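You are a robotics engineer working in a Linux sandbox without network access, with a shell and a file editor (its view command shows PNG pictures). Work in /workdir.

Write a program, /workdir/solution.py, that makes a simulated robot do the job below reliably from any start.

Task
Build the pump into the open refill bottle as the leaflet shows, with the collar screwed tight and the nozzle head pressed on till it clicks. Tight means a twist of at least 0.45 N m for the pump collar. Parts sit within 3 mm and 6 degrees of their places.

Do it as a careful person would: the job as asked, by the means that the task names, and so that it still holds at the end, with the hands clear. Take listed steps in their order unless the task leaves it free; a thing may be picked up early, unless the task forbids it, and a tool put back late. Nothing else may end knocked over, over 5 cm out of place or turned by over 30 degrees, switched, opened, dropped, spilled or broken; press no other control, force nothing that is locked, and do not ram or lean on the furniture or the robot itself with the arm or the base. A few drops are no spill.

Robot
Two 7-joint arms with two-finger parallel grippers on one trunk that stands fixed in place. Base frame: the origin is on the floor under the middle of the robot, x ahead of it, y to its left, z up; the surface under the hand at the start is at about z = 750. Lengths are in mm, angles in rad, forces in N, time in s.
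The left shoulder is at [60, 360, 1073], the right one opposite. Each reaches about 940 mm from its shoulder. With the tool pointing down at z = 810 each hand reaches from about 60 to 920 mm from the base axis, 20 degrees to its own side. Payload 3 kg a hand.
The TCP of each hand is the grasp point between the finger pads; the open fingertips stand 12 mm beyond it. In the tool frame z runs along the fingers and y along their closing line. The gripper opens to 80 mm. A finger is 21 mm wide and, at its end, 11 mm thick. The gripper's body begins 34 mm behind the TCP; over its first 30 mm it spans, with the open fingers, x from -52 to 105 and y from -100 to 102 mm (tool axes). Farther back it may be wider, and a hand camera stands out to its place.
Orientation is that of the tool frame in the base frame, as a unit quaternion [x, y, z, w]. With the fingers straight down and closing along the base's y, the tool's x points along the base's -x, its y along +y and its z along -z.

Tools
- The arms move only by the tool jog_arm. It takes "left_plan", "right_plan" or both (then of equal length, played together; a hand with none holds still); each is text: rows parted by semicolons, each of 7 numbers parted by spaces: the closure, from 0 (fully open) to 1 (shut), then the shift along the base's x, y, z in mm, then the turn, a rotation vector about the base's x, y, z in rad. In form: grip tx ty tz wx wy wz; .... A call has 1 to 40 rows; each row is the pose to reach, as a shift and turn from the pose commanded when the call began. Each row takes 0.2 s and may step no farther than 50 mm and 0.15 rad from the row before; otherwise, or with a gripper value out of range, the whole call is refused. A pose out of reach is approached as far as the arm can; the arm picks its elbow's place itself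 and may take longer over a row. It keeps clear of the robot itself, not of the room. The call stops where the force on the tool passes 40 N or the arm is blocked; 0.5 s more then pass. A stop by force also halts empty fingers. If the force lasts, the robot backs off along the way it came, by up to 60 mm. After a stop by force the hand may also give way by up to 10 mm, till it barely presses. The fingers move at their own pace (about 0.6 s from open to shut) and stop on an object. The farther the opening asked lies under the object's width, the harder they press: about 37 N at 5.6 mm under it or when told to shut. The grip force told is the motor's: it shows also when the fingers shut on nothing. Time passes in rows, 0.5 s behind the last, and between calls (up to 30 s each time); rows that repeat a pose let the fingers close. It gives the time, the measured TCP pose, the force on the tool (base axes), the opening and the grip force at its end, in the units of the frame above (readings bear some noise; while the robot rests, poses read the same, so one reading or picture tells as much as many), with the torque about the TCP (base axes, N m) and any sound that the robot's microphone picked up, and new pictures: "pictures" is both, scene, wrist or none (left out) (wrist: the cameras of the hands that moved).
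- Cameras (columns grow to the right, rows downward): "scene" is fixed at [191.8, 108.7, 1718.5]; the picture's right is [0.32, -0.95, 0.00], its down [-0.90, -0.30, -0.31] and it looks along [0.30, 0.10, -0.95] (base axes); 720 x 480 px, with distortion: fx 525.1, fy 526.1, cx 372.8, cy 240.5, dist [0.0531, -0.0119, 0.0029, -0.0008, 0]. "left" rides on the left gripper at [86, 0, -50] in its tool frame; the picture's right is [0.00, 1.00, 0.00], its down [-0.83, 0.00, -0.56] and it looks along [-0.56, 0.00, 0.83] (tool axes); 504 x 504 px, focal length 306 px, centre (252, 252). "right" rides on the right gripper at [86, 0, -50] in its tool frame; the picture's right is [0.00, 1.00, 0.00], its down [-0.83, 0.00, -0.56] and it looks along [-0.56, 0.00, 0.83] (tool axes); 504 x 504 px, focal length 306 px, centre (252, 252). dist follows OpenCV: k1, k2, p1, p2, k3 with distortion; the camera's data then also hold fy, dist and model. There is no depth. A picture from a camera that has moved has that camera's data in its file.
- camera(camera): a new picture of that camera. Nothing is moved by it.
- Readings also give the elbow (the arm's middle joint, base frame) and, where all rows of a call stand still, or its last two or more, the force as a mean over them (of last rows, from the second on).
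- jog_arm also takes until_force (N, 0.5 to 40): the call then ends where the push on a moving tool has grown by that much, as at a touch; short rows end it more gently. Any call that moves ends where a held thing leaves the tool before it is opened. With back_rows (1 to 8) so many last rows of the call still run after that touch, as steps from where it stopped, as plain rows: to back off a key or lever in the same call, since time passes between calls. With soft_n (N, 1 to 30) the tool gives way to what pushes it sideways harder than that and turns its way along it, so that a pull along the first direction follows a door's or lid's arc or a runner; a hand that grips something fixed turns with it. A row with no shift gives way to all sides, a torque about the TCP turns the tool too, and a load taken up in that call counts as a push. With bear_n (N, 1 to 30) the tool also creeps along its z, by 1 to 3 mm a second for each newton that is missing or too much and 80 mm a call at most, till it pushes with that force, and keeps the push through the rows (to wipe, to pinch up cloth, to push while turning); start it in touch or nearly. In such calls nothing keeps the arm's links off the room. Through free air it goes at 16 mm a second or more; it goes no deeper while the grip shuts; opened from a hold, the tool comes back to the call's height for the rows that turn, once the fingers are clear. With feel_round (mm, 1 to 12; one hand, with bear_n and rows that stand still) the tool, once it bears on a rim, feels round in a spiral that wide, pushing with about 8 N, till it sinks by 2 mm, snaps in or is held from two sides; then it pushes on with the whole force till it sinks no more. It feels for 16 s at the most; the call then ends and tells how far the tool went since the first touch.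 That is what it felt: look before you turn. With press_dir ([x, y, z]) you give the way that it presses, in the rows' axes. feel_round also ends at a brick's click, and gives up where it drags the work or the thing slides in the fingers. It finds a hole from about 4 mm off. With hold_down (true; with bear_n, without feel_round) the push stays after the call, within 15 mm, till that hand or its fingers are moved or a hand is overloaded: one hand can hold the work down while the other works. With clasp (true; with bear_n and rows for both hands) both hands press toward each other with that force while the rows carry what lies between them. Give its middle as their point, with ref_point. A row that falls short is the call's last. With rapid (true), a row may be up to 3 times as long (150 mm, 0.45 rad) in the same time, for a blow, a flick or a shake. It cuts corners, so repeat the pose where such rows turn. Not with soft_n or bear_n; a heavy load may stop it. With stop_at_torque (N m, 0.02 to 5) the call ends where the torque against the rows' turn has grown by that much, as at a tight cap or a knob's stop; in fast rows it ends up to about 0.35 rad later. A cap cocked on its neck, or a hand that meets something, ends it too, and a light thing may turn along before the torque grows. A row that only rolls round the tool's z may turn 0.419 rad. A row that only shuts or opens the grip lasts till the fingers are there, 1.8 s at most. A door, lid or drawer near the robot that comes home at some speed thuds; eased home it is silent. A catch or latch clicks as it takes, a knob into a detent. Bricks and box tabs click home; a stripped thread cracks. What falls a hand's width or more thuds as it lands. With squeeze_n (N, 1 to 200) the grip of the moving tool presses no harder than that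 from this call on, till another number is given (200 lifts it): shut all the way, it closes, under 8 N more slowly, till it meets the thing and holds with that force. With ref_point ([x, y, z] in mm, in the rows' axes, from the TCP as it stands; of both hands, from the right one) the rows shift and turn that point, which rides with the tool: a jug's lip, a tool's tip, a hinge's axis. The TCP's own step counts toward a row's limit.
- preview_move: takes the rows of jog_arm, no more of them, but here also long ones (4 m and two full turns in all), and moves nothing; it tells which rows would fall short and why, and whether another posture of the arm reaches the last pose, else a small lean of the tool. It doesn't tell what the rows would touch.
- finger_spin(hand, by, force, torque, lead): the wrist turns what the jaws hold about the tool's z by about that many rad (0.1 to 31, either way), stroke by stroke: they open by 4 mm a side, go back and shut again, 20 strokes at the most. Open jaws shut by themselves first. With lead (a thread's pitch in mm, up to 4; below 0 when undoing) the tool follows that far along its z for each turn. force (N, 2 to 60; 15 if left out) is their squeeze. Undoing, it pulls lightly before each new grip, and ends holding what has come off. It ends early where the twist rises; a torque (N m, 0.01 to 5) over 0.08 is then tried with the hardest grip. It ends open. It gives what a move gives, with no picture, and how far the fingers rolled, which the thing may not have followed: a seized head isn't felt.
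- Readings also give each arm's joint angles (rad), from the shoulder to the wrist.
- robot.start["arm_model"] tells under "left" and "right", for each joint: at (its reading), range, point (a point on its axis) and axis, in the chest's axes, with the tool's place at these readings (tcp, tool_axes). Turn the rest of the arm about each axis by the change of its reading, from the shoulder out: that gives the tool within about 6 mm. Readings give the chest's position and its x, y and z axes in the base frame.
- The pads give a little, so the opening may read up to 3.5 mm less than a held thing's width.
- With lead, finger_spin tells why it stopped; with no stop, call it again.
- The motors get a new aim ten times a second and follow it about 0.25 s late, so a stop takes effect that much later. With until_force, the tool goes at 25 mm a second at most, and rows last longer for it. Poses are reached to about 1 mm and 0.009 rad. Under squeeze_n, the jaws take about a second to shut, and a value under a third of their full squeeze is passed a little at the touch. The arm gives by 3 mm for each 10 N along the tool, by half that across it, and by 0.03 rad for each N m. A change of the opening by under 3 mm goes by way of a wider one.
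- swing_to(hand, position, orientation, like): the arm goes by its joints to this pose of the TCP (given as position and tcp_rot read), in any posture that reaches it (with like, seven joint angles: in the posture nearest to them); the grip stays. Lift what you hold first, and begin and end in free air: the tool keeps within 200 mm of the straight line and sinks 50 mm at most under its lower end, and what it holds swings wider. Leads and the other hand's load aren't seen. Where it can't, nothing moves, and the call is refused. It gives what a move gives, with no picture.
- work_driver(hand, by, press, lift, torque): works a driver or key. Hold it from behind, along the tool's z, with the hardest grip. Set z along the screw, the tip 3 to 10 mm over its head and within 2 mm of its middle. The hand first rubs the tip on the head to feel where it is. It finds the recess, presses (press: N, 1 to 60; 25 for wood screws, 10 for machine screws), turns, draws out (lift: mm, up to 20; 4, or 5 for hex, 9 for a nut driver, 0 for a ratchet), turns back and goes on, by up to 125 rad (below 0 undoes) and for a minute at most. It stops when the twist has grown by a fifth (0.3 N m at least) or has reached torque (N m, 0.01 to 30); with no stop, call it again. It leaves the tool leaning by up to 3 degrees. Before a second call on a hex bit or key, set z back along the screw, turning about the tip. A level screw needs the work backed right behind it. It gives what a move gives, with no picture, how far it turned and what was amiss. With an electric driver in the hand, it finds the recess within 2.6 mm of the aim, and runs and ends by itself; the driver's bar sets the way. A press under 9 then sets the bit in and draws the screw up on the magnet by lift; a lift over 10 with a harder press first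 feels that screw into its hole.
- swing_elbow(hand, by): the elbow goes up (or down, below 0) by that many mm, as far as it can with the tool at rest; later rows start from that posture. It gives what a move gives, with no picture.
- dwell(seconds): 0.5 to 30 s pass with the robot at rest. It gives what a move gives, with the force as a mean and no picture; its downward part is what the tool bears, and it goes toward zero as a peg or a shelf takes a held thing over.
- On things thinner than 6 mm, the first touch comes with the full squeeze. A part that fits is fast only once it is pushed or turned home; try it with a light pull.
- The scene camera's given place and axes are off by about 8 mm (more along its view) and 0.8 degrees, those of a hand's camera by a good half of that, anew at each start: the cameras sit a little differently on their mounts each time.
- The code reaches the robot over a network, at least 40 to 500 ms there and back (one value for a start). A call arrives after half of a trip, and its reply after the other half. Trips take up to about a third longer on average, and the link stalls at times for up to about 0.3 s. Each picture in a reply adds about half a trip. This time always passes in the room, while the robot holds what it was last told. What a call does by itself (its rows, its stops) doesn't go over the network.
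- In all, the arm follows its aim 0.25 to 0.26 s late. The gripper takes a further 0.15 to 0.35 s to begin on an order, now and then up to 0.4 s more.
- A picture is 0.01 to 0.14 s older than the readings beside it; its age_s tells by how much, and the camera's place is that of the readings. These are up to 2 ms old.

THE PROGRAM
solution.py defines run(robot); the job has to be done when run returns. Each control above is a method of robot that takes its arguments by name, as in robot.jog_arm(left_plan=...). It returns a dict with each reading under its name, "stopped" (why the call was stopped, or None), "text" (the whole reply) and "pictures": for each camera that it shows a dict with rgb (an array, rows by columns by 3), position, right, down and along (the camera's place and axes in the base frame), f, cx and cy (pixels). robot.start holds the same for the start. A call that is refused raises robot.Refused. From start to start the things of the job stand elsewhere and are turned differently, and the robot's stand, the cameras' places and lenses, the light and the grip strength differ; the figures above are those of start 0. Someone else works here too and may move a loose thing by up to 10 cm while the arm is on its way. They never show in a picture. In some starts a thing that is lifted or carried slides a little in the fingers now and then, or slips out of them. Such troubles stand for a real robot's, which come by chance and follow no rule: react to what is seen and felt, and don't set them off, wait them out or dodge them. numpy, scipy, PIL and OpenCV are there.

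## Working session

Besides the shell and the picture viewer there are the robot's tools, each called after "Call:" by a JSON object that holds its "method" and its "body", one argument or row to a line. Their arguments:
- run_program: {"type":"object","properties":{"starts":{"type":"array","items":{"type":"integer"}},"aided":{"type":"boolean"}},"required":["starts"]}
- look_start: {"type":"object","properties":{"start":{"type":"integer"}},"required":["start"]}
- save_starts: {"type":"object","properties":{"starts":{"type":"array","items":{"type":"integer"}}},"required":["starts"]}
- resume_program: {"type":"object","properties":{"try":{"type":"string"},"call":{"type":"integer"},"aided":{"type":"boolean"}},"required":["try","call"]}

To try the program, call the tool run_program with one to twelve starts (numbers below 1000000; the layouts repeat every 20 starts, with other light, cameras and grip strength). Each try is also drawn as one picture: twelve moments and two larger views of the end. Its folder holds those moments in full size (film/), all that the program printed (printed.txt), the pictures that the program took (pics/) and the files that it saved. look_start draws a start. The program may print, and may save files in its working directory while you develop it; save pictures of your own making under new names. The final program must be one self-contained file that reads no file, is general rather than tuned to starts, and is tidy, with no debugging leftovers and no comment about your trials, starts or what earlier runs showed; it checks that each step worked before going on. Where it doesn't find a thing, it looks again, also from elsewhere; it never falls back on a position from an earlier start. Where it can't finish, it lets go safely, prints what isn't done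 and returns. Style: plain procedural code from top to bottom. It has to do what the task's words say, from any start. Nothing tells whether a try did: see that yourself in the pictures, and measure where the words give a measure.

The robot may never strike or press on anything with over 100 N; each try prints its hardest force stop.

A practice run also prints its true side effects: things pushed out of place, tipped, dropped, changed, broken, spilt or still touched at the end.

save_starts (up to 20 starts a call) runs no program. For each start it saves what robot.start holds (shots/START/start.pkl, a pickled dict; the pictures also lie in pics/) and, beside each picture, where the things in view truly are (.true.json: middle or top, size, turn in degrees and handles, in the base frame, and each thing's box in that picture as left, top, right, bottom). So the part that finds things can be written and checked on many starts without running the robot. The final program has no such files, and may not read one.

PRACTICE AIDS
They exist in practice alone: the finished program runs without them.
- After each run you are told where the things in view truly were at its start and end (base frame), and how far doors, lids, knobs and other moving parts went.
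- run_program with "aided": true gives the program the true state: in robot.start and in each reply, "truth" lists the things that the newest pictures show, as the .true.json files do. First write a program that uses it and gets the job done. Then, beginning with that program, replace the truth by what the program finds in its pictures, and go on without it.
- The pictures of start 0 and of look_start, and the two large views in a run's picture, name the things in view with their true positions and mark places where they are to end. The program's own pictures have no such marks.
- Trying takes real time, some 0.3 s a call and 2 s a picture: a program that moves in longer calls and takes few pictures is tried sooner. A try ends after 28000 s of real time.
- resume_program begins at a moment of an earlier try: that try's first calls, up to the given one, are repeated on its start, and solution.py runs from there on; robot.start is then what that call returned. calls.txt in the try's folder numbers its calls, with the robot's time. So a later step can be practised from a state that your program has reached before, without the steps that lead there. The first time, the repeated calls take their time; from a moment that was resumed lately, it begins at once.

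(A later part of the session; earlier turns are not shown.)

View /workdir/pics/m.png

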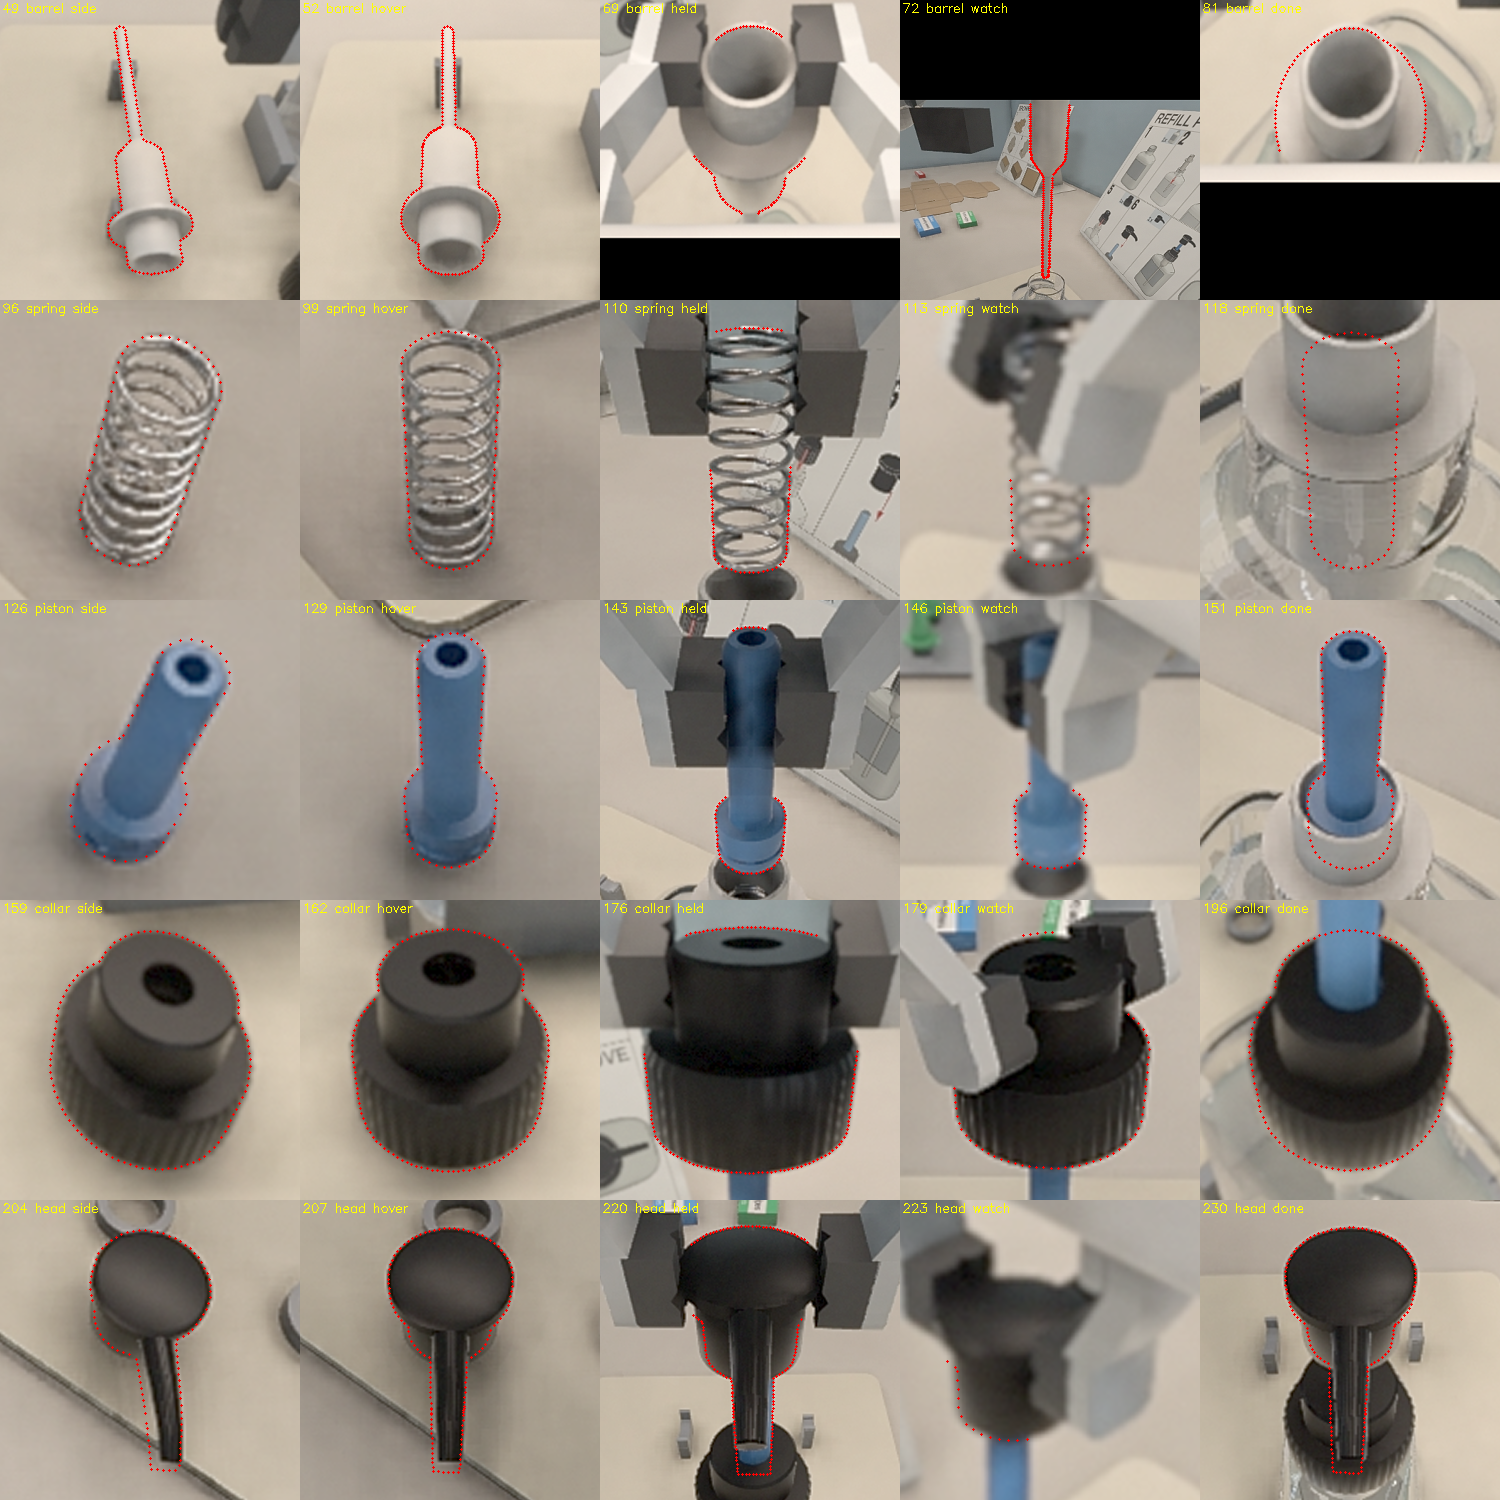

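```bash
cd /workdir; ls; cat src/10_head.py src/20_geometry.py
```

```text
__pycache__
a.txt
b.txt
build.py
cal0.py
cal1.py
data.py
dev.py
kin.py
lv.py
main.py
mont.py
pics
proxy.py
rect.py
runs
shots
solution.py
src
start0
t.py
t2.py
tab.py
truthlib.py
"""Builds the pump into the refill bottle: barrel, spring, piston, collar, nozzle head.

Poses are 4 x 4 matrices in the base frame, in mm. A part's frame has its origin at the end
that goes in first and its z along the part's axis; the nozzle head's x runs along its spout.
"""
from functools import cache
from itertools import product
from types import SimpleNamespace

import cv2
import numpy as np
from numpy import pi, radians
from numpy.linalg import inv, norm
from scipy.ndimage import gaussian_filter1d, map_coordinates
from scipy.optimize import least_squares
from scipy.spatial import cKDTree
from scipy.spatial.transform import Rotation

HANDS = ("left", "right")
SIDE = {"left": 1, "right": -1}
ORDER = ("barrel", "spring", "piston", "collar", "head")
TABLE_Z = 750.0
BOARD_Z = 756.0
BOARD_HALF = np.array([125.0, 200.0])
BOTTLE_ON_BOARD = np.array([10.0, 0.0])
NECK_Z = 896.0
TWIST = 0.45
HOVER = 60.0
LEAFLET_WIDTH = 420.0
WRIST_RADIUS = 62.0

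# length; height, width and force of the grip; height of the foot once built in
LENGTH = {"barrel": 150.0, "spring": 40.0, "piston": 52.0, "collar": 35.5, "head": 22.5}
GRIP_AT = {"barrel": 149.5, "spring": 38.0, "piston": 42.0, "collar": 33.0, "head": 22.0}
WIDTH = {"barrel": 22.0, "spring": 14.5, "piston": 9.6, "collar": 28.7, "head": 29.5}
SQUEEZE = {"barrel": 30, "spring": 20, "piston": 25, "collar": 30, "head": 40}
SEAT_Z = {"barrel": 764.0, "spring": 860.0, "piston": 900.0, "collar": 882.0, "head": 940.0}
RELEASE_Z = {"barrel": 766.0, "spring": 891.0, "piston": 900.0, "collar": 888.0, "head": 940.0}
ENTRY_Z = {"barrel": 896.0, "spring": 914.0, "piston": 914.0, "collar": 952.0, "head": 952.0}

# sections along each part's axis: height and radius at the lower and at the upper end
PROFILE = {
    "barrel": [(0, 3, 85, 3), (85, 3, 95, 11), (95, 11, 132, 11), (132, 17.5, 135, 17.5), (135, 11, 150, 11)],
    "spring": [(0, 7.25, 40, 7.25)],
    "piston": [(0, 8.25, 12, 8.25), (12, 4.8, 52, 4.8)],
    "collar": [(0, 21, 17, 21), (17, 14.35, 35.5, 14.35)],
    "head": [(0, 11, 17, 11), (17, 14.75, 22.5, 14.75)],
}
# cuts through the spout: distance from the axis, half width, underside, top
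SPOUT = [(12, 4.5, 15, 21), (32, 3.5, 14, 19.5), (43, 2.8, 10, 15)]


class Trouble(Exception):
    """A step that cannot be finished."""


# ---------------------------------------------------------------- geometry

def shift(x=0.0, y=0.0, z=0.0):
    pose = np.eye(4)
    pose[:3, 3] = x, y, z
    return pose


def turn(x=0.0, y=0.0, z=0.0):
    pose = np.eye(4)
    pose[:3, :3] = cv2.Rodrigues(np.array([x, y, z], float))[0]
    return pose


def turn_between(a, b):
    """The rotation vector, in base axes, that turns pose a into pose b."""
    return cv2.Rodrigues(b[:3, :3] @ a[:3, :3].T)[0].ravel()


def placed(pose, points):
    return np.asarray(points, float) @ pose[:3, :3].T + pose[:3, 3]


def put_at(place, pose):
    moved = pose.copy()
    moved[:3, 3] = place
    return moved


def pointing(yaw, lean=0.0):
    """The tool pointing down, leant away from its camera's side, then turned about the vertical."""
    return turn(z=yaw) @ turn(y=pi - lean)


def tilt_of(pose):
    return np.arccos(np.clip(pose[2, 2], -1, 1))


def yaw_of(pose):
    return np.arctan2(pose[1, 0], pose[0, 0])


def wrapped(angle):
    return (angle + pi) % (2 * pi) - pi


def ring(radius, z, count=36):
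    angles = np.arange(count) * 2 * pi / count
    return np.c_[radius * np.cos(angles), radius * np.sin(angles), np.full(count, float(z))]


def box_skin(xs, ys, zs, gap=14.0):
    """Points on the faces of a box."""
    axes = [np.linspace(lo, hi, int(np.ceil(abs(hi - lo) / gap)) + 1) for lo, hi in (xs, ys, zs)]
    grid = np.array(list(product(*axes)))
    return grid[np.any([np.isin(grid[:, k], axes[k][[0, -1]]) for k in range(3)], axis=0)]


def part_skin(name):
    """Points on the surface of a part."""
    rings = [ring(np.interp(z, (z0, z1), (r0, r1)), z, 12)
             for z0, r0, z1, r1 in PROFILE[name] for z in np.linspace(z0, z1, int((z1 - z0) / 12) + 2)]
    spout = [box_skin((14, 43), (-3, 3), (11, 20))] if name == "head" else []
    return np.vstack(rings + spout)


@cache
def finger_skin(opening):
    half = opening / 2
    finger = np.vstack([box_skin((-10.5, 10.5), (half, half + 11), (-8, 12), 7),
                        box_skin((-10.5, 10.5), (half + 4, half + 20), (-21, -14), 11),
                        box_skin((-10.5, 10.5), (half, half + 27), (-34, -28), 11)])
    return np.vstack([finger, finger * [1, -1, 1]])


BODY_SKIN = np.vstack([
    box_skin((-20, 20), (-102, 102), (-45, -34)),
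    box_skin((-30, 30), (-102, 102), (-100, -55)),
    box_skin((-52, -30), (-16, 16), (-90, -45)),
    box_skin((67, 105), (-20, 20), (-68, -34)),
    box_skin((30, 70), (-6, 6), (-95, -62)),
    *(ring(47, z, 16) for z in (-105, -130, -155))])
BULGE_SKIN = box_skin((-90, -30), (-28, 28), (-155, -105))
HAND_SKIN = {hand: np.vstack([BODY_SKIN, placed(turn(z=-SIDE[hand] * pi / 4), BULGE_SKIN)]) for hand in HANDS}
LENS = shift(86, 0, -50) @ turn(y=-np.arctan2(0.5612, 0.8277)) @ turn(z=pi / 2)


# ---------------------------------------------------------------- what stands in the way

def floor_under(job, points):
    """Height of the board or the table under each point."""
    on_board = (abs(placed(inv(job.board), points)[:, :2]) < BOARD_HALF + 2).all(axis=1)
    return np.where(on_board, BOARD_Z, TABLE_Z)


def obstacles(job, but=None):
    """Upright blocks in the board's frame: middle x and y, half sizes, rounding, top."""
    x, y = BOTTLE_ON_BOARD
    blocks = [(x, y, 36, 57, 0, 781), (x, y, 11, 33, 15, 855), (x, y, 8, 26, 15, 868), (x, y, 2, 12, 18, 876),
              (x, y, 0, 0, 21, 918 if job.built else NECK_Z),
              (-41, 125, 4, 15, 0, 781), (52, 125, 4, 7, 0, 781), (-71, -95, 0, 0, 12, 763), (-71, -155, 0, 0, 13, 763)]
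    if "piston" in job.built:
        blocks.append((x, y, 0, 0, 7, 953))
    if "head" in job.built:
        blocks.append((x, y - 14, 0, 16, 15, 964))
    for name, pose in job.loose.items():
        if name != but:
            balls = [(0, 0, z, max(r0, r1)) for z0, r0, z1, r1 in PROFILE[name]
                     for z in np.linspace(z0, z1, int((z1 - z0) / 12) + 2)]
            balls += [(reach, 0, 20, 5) for reach in (20, 30, 40) if name == "head"]
            balls = np.array(balls)
            middles = placed(inv(job.board) @ pose, balls[:, :3])
            tops = middles[:, 2] + balls[:, 3] * np.sin(tilt_of(pose))
            blocks += [(*middle[:2], 0, 0, radius, top) for middle, radius, top in zip(middles, balls[:, 3], tops)]
    return np.array(blocks, float)


def room(job, points, blocks):
    """How far the nearest of the points keeps from the blocks and from the leaflet."""
    local = placed(inv(job.board), points)
    beside = abs(local[:, None, :2] - blocks[:, :2]) - blocks[:, 2:4]
    beside = norm(np.maximum(beside, 0), axis=2) + np.minimum(beside.max(axis=2), 0) - blocks[:, 4]
    above = local[:, None, 2] - blocks[:, 5]
    gaps = np.hypot(np.maximum(beside, 0), np.maximum(above, 0)) + np.minimum(np.maximum(beside, above), 0)
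    x, y, z = placed(inv(job.leaflet), points).T
    leaflet = np.max([0.34 * z - 0.94 * x, abs(y) - LEAFLET_WIDTH / 2 - 15, z - 270], axis=0)
    return min(gaps.min(), leaflet.min())


def hand_room(job, hand, tool, opening, blocks):
    """The clearance of a hand at this pose."""
    body = placed(tool, HAND_SKIN[hand])
    return min(room(job, np.vstack([body, placed(tool, finger_skin(opening))]), blocks),
               (body[:, 2] - floor_under(job, body)).min())


def wrist_room(job, hand, joints, blocks):
    wrist = wrist_points(job, hand, joints)
    return min(room(job, wrist, blocks) - WRIST_RADIUS, wrist[:, 2].min() - TABLE_Z - 2 * WRIST_RADIUS)


def other_arm_room(job, hand, tool, joints):
    """The clearance between this arm, in this posture, and the other one where it stands."""
    other = other_of(hand)
    theirs = (placed(tool_of(job, other), np.vstack([HAND_SKIN[other], finger_skin(40)])),
              wrist_points(job, other, joints_of(job, other)))
    ours = (placed(tool, np.vstack([HAND_SKIN[hand], finger_skin(80)])), wrist_points(job, hand, joints))
    return min(cKDTree(theirs[a]).query(ours[b])[0].min() - (a + b) * WRIST_RADIUS for a in (0, 1) for b in (0, 1))


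# ---------------------------------------------------------------- the arms

def other_of(hand):
    return HANDS[1 - HANDS.index(hand)]


def joints_of(job, hand):
    return np.array(job.reading[hand + "_joint angles"])


def reading_pose(reading, hand):
    tool = shift(*reading[hand + "_position"])
    tool[:3, :3] = Rotation.from_quat(reading[hand + "_tcp_rot"]).as_matrix()
    return tool


def tool_of(job, hand):
    return shift(*job.bias[hand]) @ reading_pose(job.reading, hand)


def arm_chain(job, hand, joints):
    """The tool's pose, and a point and the axis of each joint, at these joint angles."""
    model = job.robot.start["arm_model"][hand]
    link = shift(*job.robot.start["chest position"])
    link[:3, :3] = np.transpose(job.robot.start["chest axes"])
    points, axes = [], []
    for point, axis, angle in zip(np.array(model["point"]), np.array(model["axis"]), joints - model["at"]):
        points.append(placed(link, point))
        axes.append(link[:3, :3] @ axis)
        step = turn(*axis * angle)
        step[:3, 3] = point - step[:3, :3] @ point
        link = link @ step
    tool = shift(*model["tcp"])
    tool[:3, :3] = np.transpose(model["tool_axes"])
    return link @ tool, np.array(points), np.array(axes)


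def follow(job, hand, joints, poses):
    """The joint angles at each pose of a path, or None where the arm cannot follow it."""
    low, high = np.transpose(job.robot.start["arm_model"][hand]["range"])
    low, high = low + [0.1, 0.1, 0.1, 0.5, 0.1, 0.1, 0.12], high - 0.12
    postures = []
    for pose in poses:
        for _ in range(12):
            tool, points, axes = arm_chain(job, hand, joints)
            error = np.r_[(pose - tool)[:3, 3] / 300, turn_between(tool, pose)]
            if abs(error).max() < 0.01:
                break
            slopes = np.r_[np.cross(axes, tool[:3, 3] - points).T / 300, axes.T]
            step = slopes.T @ np.linalg.solve(slopes @ slopes.T + 1e-3 * np.eye(6), error)
            joints = np.clip(joints + step * min(1, 0.4 / abs(step).max()), low, high)
        else:
            return None
        postures.append(joints)
    return postures


def wrist_points(job, hand, joints):
    """Points along the middle of the forearm and the wrist."""
    tool, points, _ = arm_chain(job, hand, joints)
    return np.vstack([np.linspace(points[3], points[5], 6), placed(tool, [(0, 0, -207), (0, 0, -235)])])


def glide(start, goal, long_way=False, step=40.0, step_turn=0.13):
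    """Evenly spaced poses from start to goal; the turn about the vertical may go the long way round."""
    x, y, z, w = Rotation.from_rotvec(turn_between(start, goal)).as_quat()
    spin = wrapped(2 * np.arctan2(z, w))
    swing = turn_between(turn(z=spin) @ start, goal)
    swing = placed(turn(z=-spin), swing)
    if long_way:
        spin -= 2 * pi * np.sign(spin)
    count = int(np.ceil(max(norm((goal - start)[:3, 3]) / step, np.hypot(spin, norm(swing)) / step_turn, 0.01)))
    return [put_at((start + (goal - start) * part)[:3, 3], turn(z=spin * part) @ turn(*swing * part) @ start)
            for part in np.arange(1, count + 1) / count]


def reaches(job, hand, goal):
    """The joint angles at the goal, coming from the resting pose, or None."""
    for long_way in (False, True):
        postures = follow(job, hand, job.rest_joints[hand], glide(resting(hand), goal, long_way, 150, 0.5))
        if postures:
            return postures[-1]
    return None


def resting(hand):
    return shift(400, SIDE[hand] * 400, 1130) @ pointing(-SIDE[hand] * radians(45))
```

```bash
cd /workdir; cat src/30_motion.py src/40_vision.py
```

```text
# ---------------------------------------------------------------- moving

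def rows_of(job, hand, start, poses):
    """The poses as a plan of shifts and turns from the start pose."""
    closure = np.clip(1 - job.opening[hand] / 80, 0, 1)
    rows, before = [], np.zeros(3)
    for pose in poses:
        spin = turn_between(start, pose)
        further = spin * (1 - 2 * pi / max(norm(spin), 1e-6))
        before = min(spin, further, key=lambda choice: norm(choice - before))
        rows.append(" ".join(f"{value:.4f}" for value in (closure, *(pose - start)[:3, 3], *before)))
    return {hand + "_plan": ";".join(rows)}


def jog(job, hand, poses, **options):
    """Takes the tool through the poses; False if the robot stopped it."""
    start = tool_of(job, hand)
    while poses:
        count = next((k for k, pose in enumerate(poses[:40]) if norm(turn_between(start, pose)) > 2.9), 40)
        job.reading = job.robot.jog_arm(**rows_of(job, hand, start, poses[:count]), **options)
        if job.reading["stopped"]:
            return False
        start, poses = poses[:count][-1], poses[count:]
    return True


def move(job, hand, goal, step=25.0, **options):
    """A straight move; False if the robot stopped it."""
    return jog(job, hand, glide(tool_of(job, hand), goal, step=step) + [goal], **options)


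def rise(job, hand, height, step=25.0, **options):
    return move(job, hand, shift(z=height) @ tool_of(job, hand), step, **options)


def set_grip(job, hand, opening, **options):
    job.opening[hand] = opening
    jog(job, hand, [tool_of(job, hand)] * 4, **options)


def settle(job, hand, goal, point=(0, 0, 0)):
    """Small shifts until a point that rides with the tool is where the goal pose puts it."""
    for gain in (1.0, 0.7, 0.7, 0.7):
        tool = tool_of(job, hand)
        error = placed(goal, point) - placed(tool, point)
        if norm(error[:2]) < 0.4 and abs(error[2]) < 0.8:
            break
        move(job, hand, shift(*gain * error) @ tool, 8)


def route(job, hand, goal, load):
    """A path up, across and down to the goal that keeps the arm and its load clear, or None."""
    start, blocks = tool_of(job, hand), obstacles(job)
    opening = round(job.reading[hand + "_grip_width"])
    for height, long_way in product((0, 900, 960, 1010, 1060, 1110, 1160), (False, True)):
        up, over = (shift(z=max(0, height - pose[2, 3])) @ pose for pose in (start, goal))
        first, across = glide(start, up)[:99 * (height > start[2, 3])], glide(up, over, long_way)
        if any(hand_room(job, hand, pose, opening, blocks) < 15 for pose in across):
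            continue
        if load is not None and any(room(job, placed(pose, load), blocks) < 8
                                    or placed(pose, load)[:, 2].min() < BOARD_Z + 10 for pose in across):
            continue
        path = first + across + glide(over, goal, step=25)
        postures = follow(job, hand, joints_of(job, hand), path)
        if postures and all(wrist_room(job, hand, joints, blocks) > 0 and other_arm_room(job, hand, pose, joints) > 15
                            for pose, joints in zip(path, postures)):
            sparse = path[::-len(path) // 40][::-1]
            if "every row is in reach" in job.robot.preview_move(**rows_of(job, hand, start, sparse))["text"]:
                return path
    return None


def travel(job, hand, goal, load=None, **options):
    """Goes to the goal by a clear path; False if there is none or the tool does not arrive."""
    path = route(job, hand, goal, load)
    if path is None or not jog(job, hand, path + [goal], **options):
        return False
    tool = tool_of(job, hand)
    return norm((goal - tool)[:3, 3]) < 8 and norm(turn_between(tool, goal)) < 0.05


def park(job, hand):
    if norm((resting(hand) - tool_of(job, hand))[:3, 3]) > 10 and not travel(job, hand, resting(hand)):
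        rise(job, hand, max(0, 1080 - tool_of(job, hand)[2, 3]))
        job.reading = job.robot.swing_to(hand=hand, position=list(resting(hand)[:3, 3]), like=list(job.rest_joints[hand]),
                                         orientation=list(Rotation.from_matrix(resting(hand)[:3, :3]).as_quat()))


def facing(target, distance, yaw, lean):
    """The tool pose at which the hand's camera has the target in the middle of its picture."""
    return put_at(target, pointing(yaw, lean) @ LENS) @ shift(z=-distance) @ inv(LENS)


# ---------------------------------------------------------------- pictures

def look(job, hand):
    """A new picture of a hand's camera, with the pose it was taken from."""
    return view_from(job.robot.camera(camera=hand)["pictures"][hand], hand, job.reading)


def view_from(picture, hand, reading):
    left, _, right = np.linalg.svd(np.c_[picture["right"], picture["down"], picture["along"]])
    lens = np.eye(4)
    lens[:3, :3] = left @ right
    rgb = picture["rgb"].astype(np.float32)
    grey = cv2.cvtColor(rgb, cv2.COLOR_RGB2GRAY)
    return SimpleNamespace(hand=hand, rgb=rgb, grey=grey, light=np.percentile(grey, 75), maps={}, f=picture["f"],
                           centre=np.array([picture["cx"], picture["cy"]]) - 0.5,
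                           tool=put_at(reading[hand + "_position"], lens @ inv(LENS)),
                           grips={side: reading[side + "_grip_width"] for side in HANDS},
                           other=reading_pose(reading, other_of(hand)))


def camera_of(job, view):
    return shift(*job.bias[view.hand]) @ view.tool @ LENS @ job.mount[view.hand]


def pixels(job, view, points):
    seen = placed(inv(camera_of(job, view)), points)
    return seen[..., :2] / np.maximum(seen[..., 2:], 1) * view.f + view.centre


def sample(image, spots):
    return map_coordinates(image, [spots[..., 1], spots[..., 0]], order=1, mode="nearest")


def hull_of(spots):
    """The corners of the convex hull of picture points, by index, and the outward normal of each side."""
    order = cv2.convexHull(spots.astype(np.float32), returnPoints=False).ravel()
    sides = spots[np.roll(order, -1)] - spots[order]
    return order, sides[:, ::-1] * [1, -1] / np.maximum(norm(sides, axis=1, keepdims=True), 1e-9)


def outside(spots, corners):
    """How many pixels each spot lies outside the hull of the corners."""
    order, normals = hull_of(corners)
    return (spots @ normals.T - (corners[order] * normals).sum(axis=1)).max(axis=-1)


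def corners_of(xs, ys, zs):
    return np.array(list(product(xs, ys, zs)), float)


def gripper_solids(opening, body):
    half = opening / 2
    tip = corners_of((-10.5, 10.5), (half - 0.5, half + 11.5), (-9, 12.5))
    shank = np.vstack([corners_of((-10.5, 10.5), (half + 2, half + 14), [-8]),
                       corners_of((-11, 11), (half + 3, half + 27), [-36])])
    solids = [solid * [1, side, 1] for solid in (tip, shank) for side in (1, -1)]
    return solids + body * [corners_of((-26, 26), (-102, 102), (-100, -34)), corners_of((-52, -30), (-16, 16), (-90, -45)),
                            corners_of((67, 105), (-20, 20), (-68, -34))]


def bottle_solids(job):
    body = np.vstack([corners_of((-33, 33), (-55, 55), (756, 782)), corners_of((-26, 26), (-47, 47), [858]), ring(24, 878, 8)])
    neck = np.vstack([ring(19, 870, 12), ring(19, NECK_Z + 1, 12)])
    return [placed(job.board @ shift(*BOTTLE_ON_BOARD), solid) for solid in (body, neck)]


def in_sight(job, view, points, screens=(), margin=2.5):
    """Which points are in the picture and not covered by a gripper or by a nearer one of the screens."""
    spots = pixels(job, view, points)
    clear = ((spots > 5) & (spots < [498, 486])).all(axis=-1)
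    camera = camera_of(job, view)[:3, 3]
    own = shift(*job.bias[view.hand]) @ view.tool
    grippers = [placed(own, solid) for solid in gripper_solids(view.grips[view.hand], False)]
    grippers += [placed(view.other, solid) for solid in gripper_solids(view.grips[other_of(view.hand)], True)]
    for index, solid in enumerate(grippers + list(screens)):
        if placed(inv(camera_of(job, view)), solid)[:, 2].min() > 5:
            covered = outside(spots, pixels(job, view, solid)) < margin
            if index >= len(grippers):
                covered &= norm((points - camera)[..., :2], axis=-1) > norm((solid.mean(axis=0) - camera)[:2]) - 25
            clear &= ~covered
    return clear


def edge_profiles(image, spots, normals, reach, floor, signed=True):
    """For each spot, how well an edge from bright inside to dark outside fits each offset along its normal."""
    offsets = np.arange(-reach - 1, reach + 1.01, 0.5)
    along = normals[:, None, ::-1] * [1, -1]
    line = spots[:, None] + offsets[:, None] * normals[:, None]
    values = np.mean([sample(image, line + step * along) for step in (-1, 0, 1)], axis=0)
    falls = values[:, :-4] - values[:, 4:]
    falls = np.maximum(falls, 0) if signed else abs(falls)
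    return offsets[2:-2], falls / np.maximum(falls.max(axis=1, keepdims=True, initial=0), floor)


def nearest_edges(offsets, profiles):
    """The offset of each spot's best edge, a near one preferred, and how strong it is."""
    rows = np.arange(len(profiles))
    best = np.argmax(profiles * np.exp(-0.5 * (offsets / offsets[-1]) ** 2), axis=1)
    for _ in range(2):
        steps = np.clip(best[:, None] + [-1, 0, 1], 0, len(offsets) - 1)
        best = steps[rows, profiles[rows[:, None], steps].argmax(axis=1)]
    before, peak, after = (profiles[rows, np.clip(best + step, 0, len(offsets) - 1)] for step in (-1, 0, 1))
    between = np.clip(0.5 * (after - before) / np.maximum(2 * peak - before - after, 1e-6), -1, 1)
    return offsets[best] + 0.5 * between, peak * (best > 0) * (best < len(offsets) - 1)


def nudge(values):
    return shift(*values[:3]) @ turn(*values[3:6])


# ---------------------------------------------------------------- the board and the leaflet

def plane_grid(frame, xs, ys, z):
    x, y = np.meshgrid(xs, ys, indexing="ij")
    return placed(frame, np.stack([x, y, np.full(x.shape, z)], axis=-1))


def find_board(job, views):
    """The board's rough pose: the cream rectangle on the table. None if no view shows it."""
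    xs, ys = np.arange(100, 1100, 4.0), np.arange(-700, 700, 4.0)
    grid = plane_grid(np.eye(4), xs, ys, BOARD_Z)
    total, count = np.zeros(grid.shape[:2]), np.zeros(grid.shape[:2])
    for view in views:
        red, green, blue = cv2.split(cv2.GaussianBlur(view.rgb, (0, 0), 1.5))
        cream = sample((green - blue) / (green + blue + 10), pixels(job, view, grid))
        seen = in_sight(job, view, grid) & (sample(view.grey, pixels(job, view, grid)) > 0.5 * view.light)
        if seen.any():
            total += seen * np.clip(cream - np.percentile(cream[seen], 35), -0.01, 0.05)
            count += seen
    cream = np.where(count > 0, total / np.maximum(count, 1), 0.0).astype(np.float32)
    offsets = plane_grid(np.eye(4), *[np.arange(-280, 281, 4.0)] * 2, 0)
    found = []
    for yaw in radians(np.arange(-40, 41, 2)):
        beyond = (abs(placed(turn(z=-yaw), offsets)[..., :2]) - BOARD_HALF).max(axis=-1)
        inner, outer = (beyond < 0) & (beyond > -40), (beyond >= 0) & (beyond < 24)
        scores = cv2.filter2D(cream, -1, inner / inner.sum() - outer / outer.sum(), borderType=cv2.BORDER_CONSTANT)
        row, column = np.unravel_index(scores.argmax(), scores.shape)
        found.append((scores[row, column], xs[row], ys[column], yaw))
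    score, x, y, yaw = max(found)
    return shift(x, y) @ turn(z=yaw) if score > 0.012 else None


def board_edges(job, view, reach):
    """Points of the board's outline in its own frame, where the picture shows them, and their normals."""
    rim, outward = [], []
    for axis, sign in product((0, 1), (1, -1)):
        for run in np.arange(18 - BOARD_HALF[1 - axis], BOARD_HALF[1 - axis] - 17, 7.0):
            rim.append([*np.roll([sign * BOARD_HALF[axis], run], axis), BOARD_Z])
            outward.append([*np.roll([sign, 0.0], axis), 0])
    rim, outward = np.array(rim), np.array(outward)
    spots = pixels(job, view, placed(job.board, rim))
    along = pixels(job, view, placed(job.board, rim + np.cross([0, 0, 1], outward))) - spots
    normals = along[:, ::-1] * [-1, 1] / norm(along, axis=1, keepdims=True)
    offsets, strength = nearest_edges(*edge_profiles(view.grey, spots, normals, reach, 0.04 * view.light))
    side_shows = ((placed(inv(job.board), camera_of(job, view)[:3, 3]) - rim) * outward).sum(axis=1) > 0
    good = in_sight(job, view, placed(job.board, rim), bottle_solids(job), reach) & (strength > 0.7)
    good &= ~side_shows | (reach > 4)
    return rim[good], (spots + offsets[:, None] * normals)[good], normals[good]


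def calibrate(job, views, cameras=True):
    """Fits the board's pose, and how each camera sits on its hand, to the board's outline; returns the misfit."""
    board, mount, bias = job.board, dict(job.mount), dict(job.bias)
    spread = np.r_[50, 50, 0.2, np.tile([8, 8, 8, 0.012, 0.012, 0.012], 2), 0.5, 0.5, 0.5][:18 if cameras else 3]

    def misfits(values, edges):
        x, y, yaw, *rest = np.r_[values * spread, np.zeros(15)][:18]
        job.board = board @ shift(x, y) @ turn(z=yaw)
        for index, hand in enumerate(HANDS):
            job.mount[hand] = mount[hand] @ nudge(rest[6 * index:])
            job.bias[hand] = bias[hand] + SIDE[hand] * np.array(rest[12:])
        return np.concatenate([((pixels(job, view, placed(job.board, rim)) - spots) * normals).sum(axis=1)
                               for view, (rim, spots, normals) in zip(views, edges)] + [0.5 * values])

    values = np.zeros(len(spread))
    for reach in (14, 8, 4, 2.5, 2.5):
        edges = [board_edges(job, view, reach) for view in views]
        values = least_squares(misfits, values, loss="cauchy", f_scale=reach / 7, args=(edges,)).x
        left_over = misfits(values, edges)
    return np.median(abs(left_over)) if len(left_over) > 30 * len(views) else np.inf
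```

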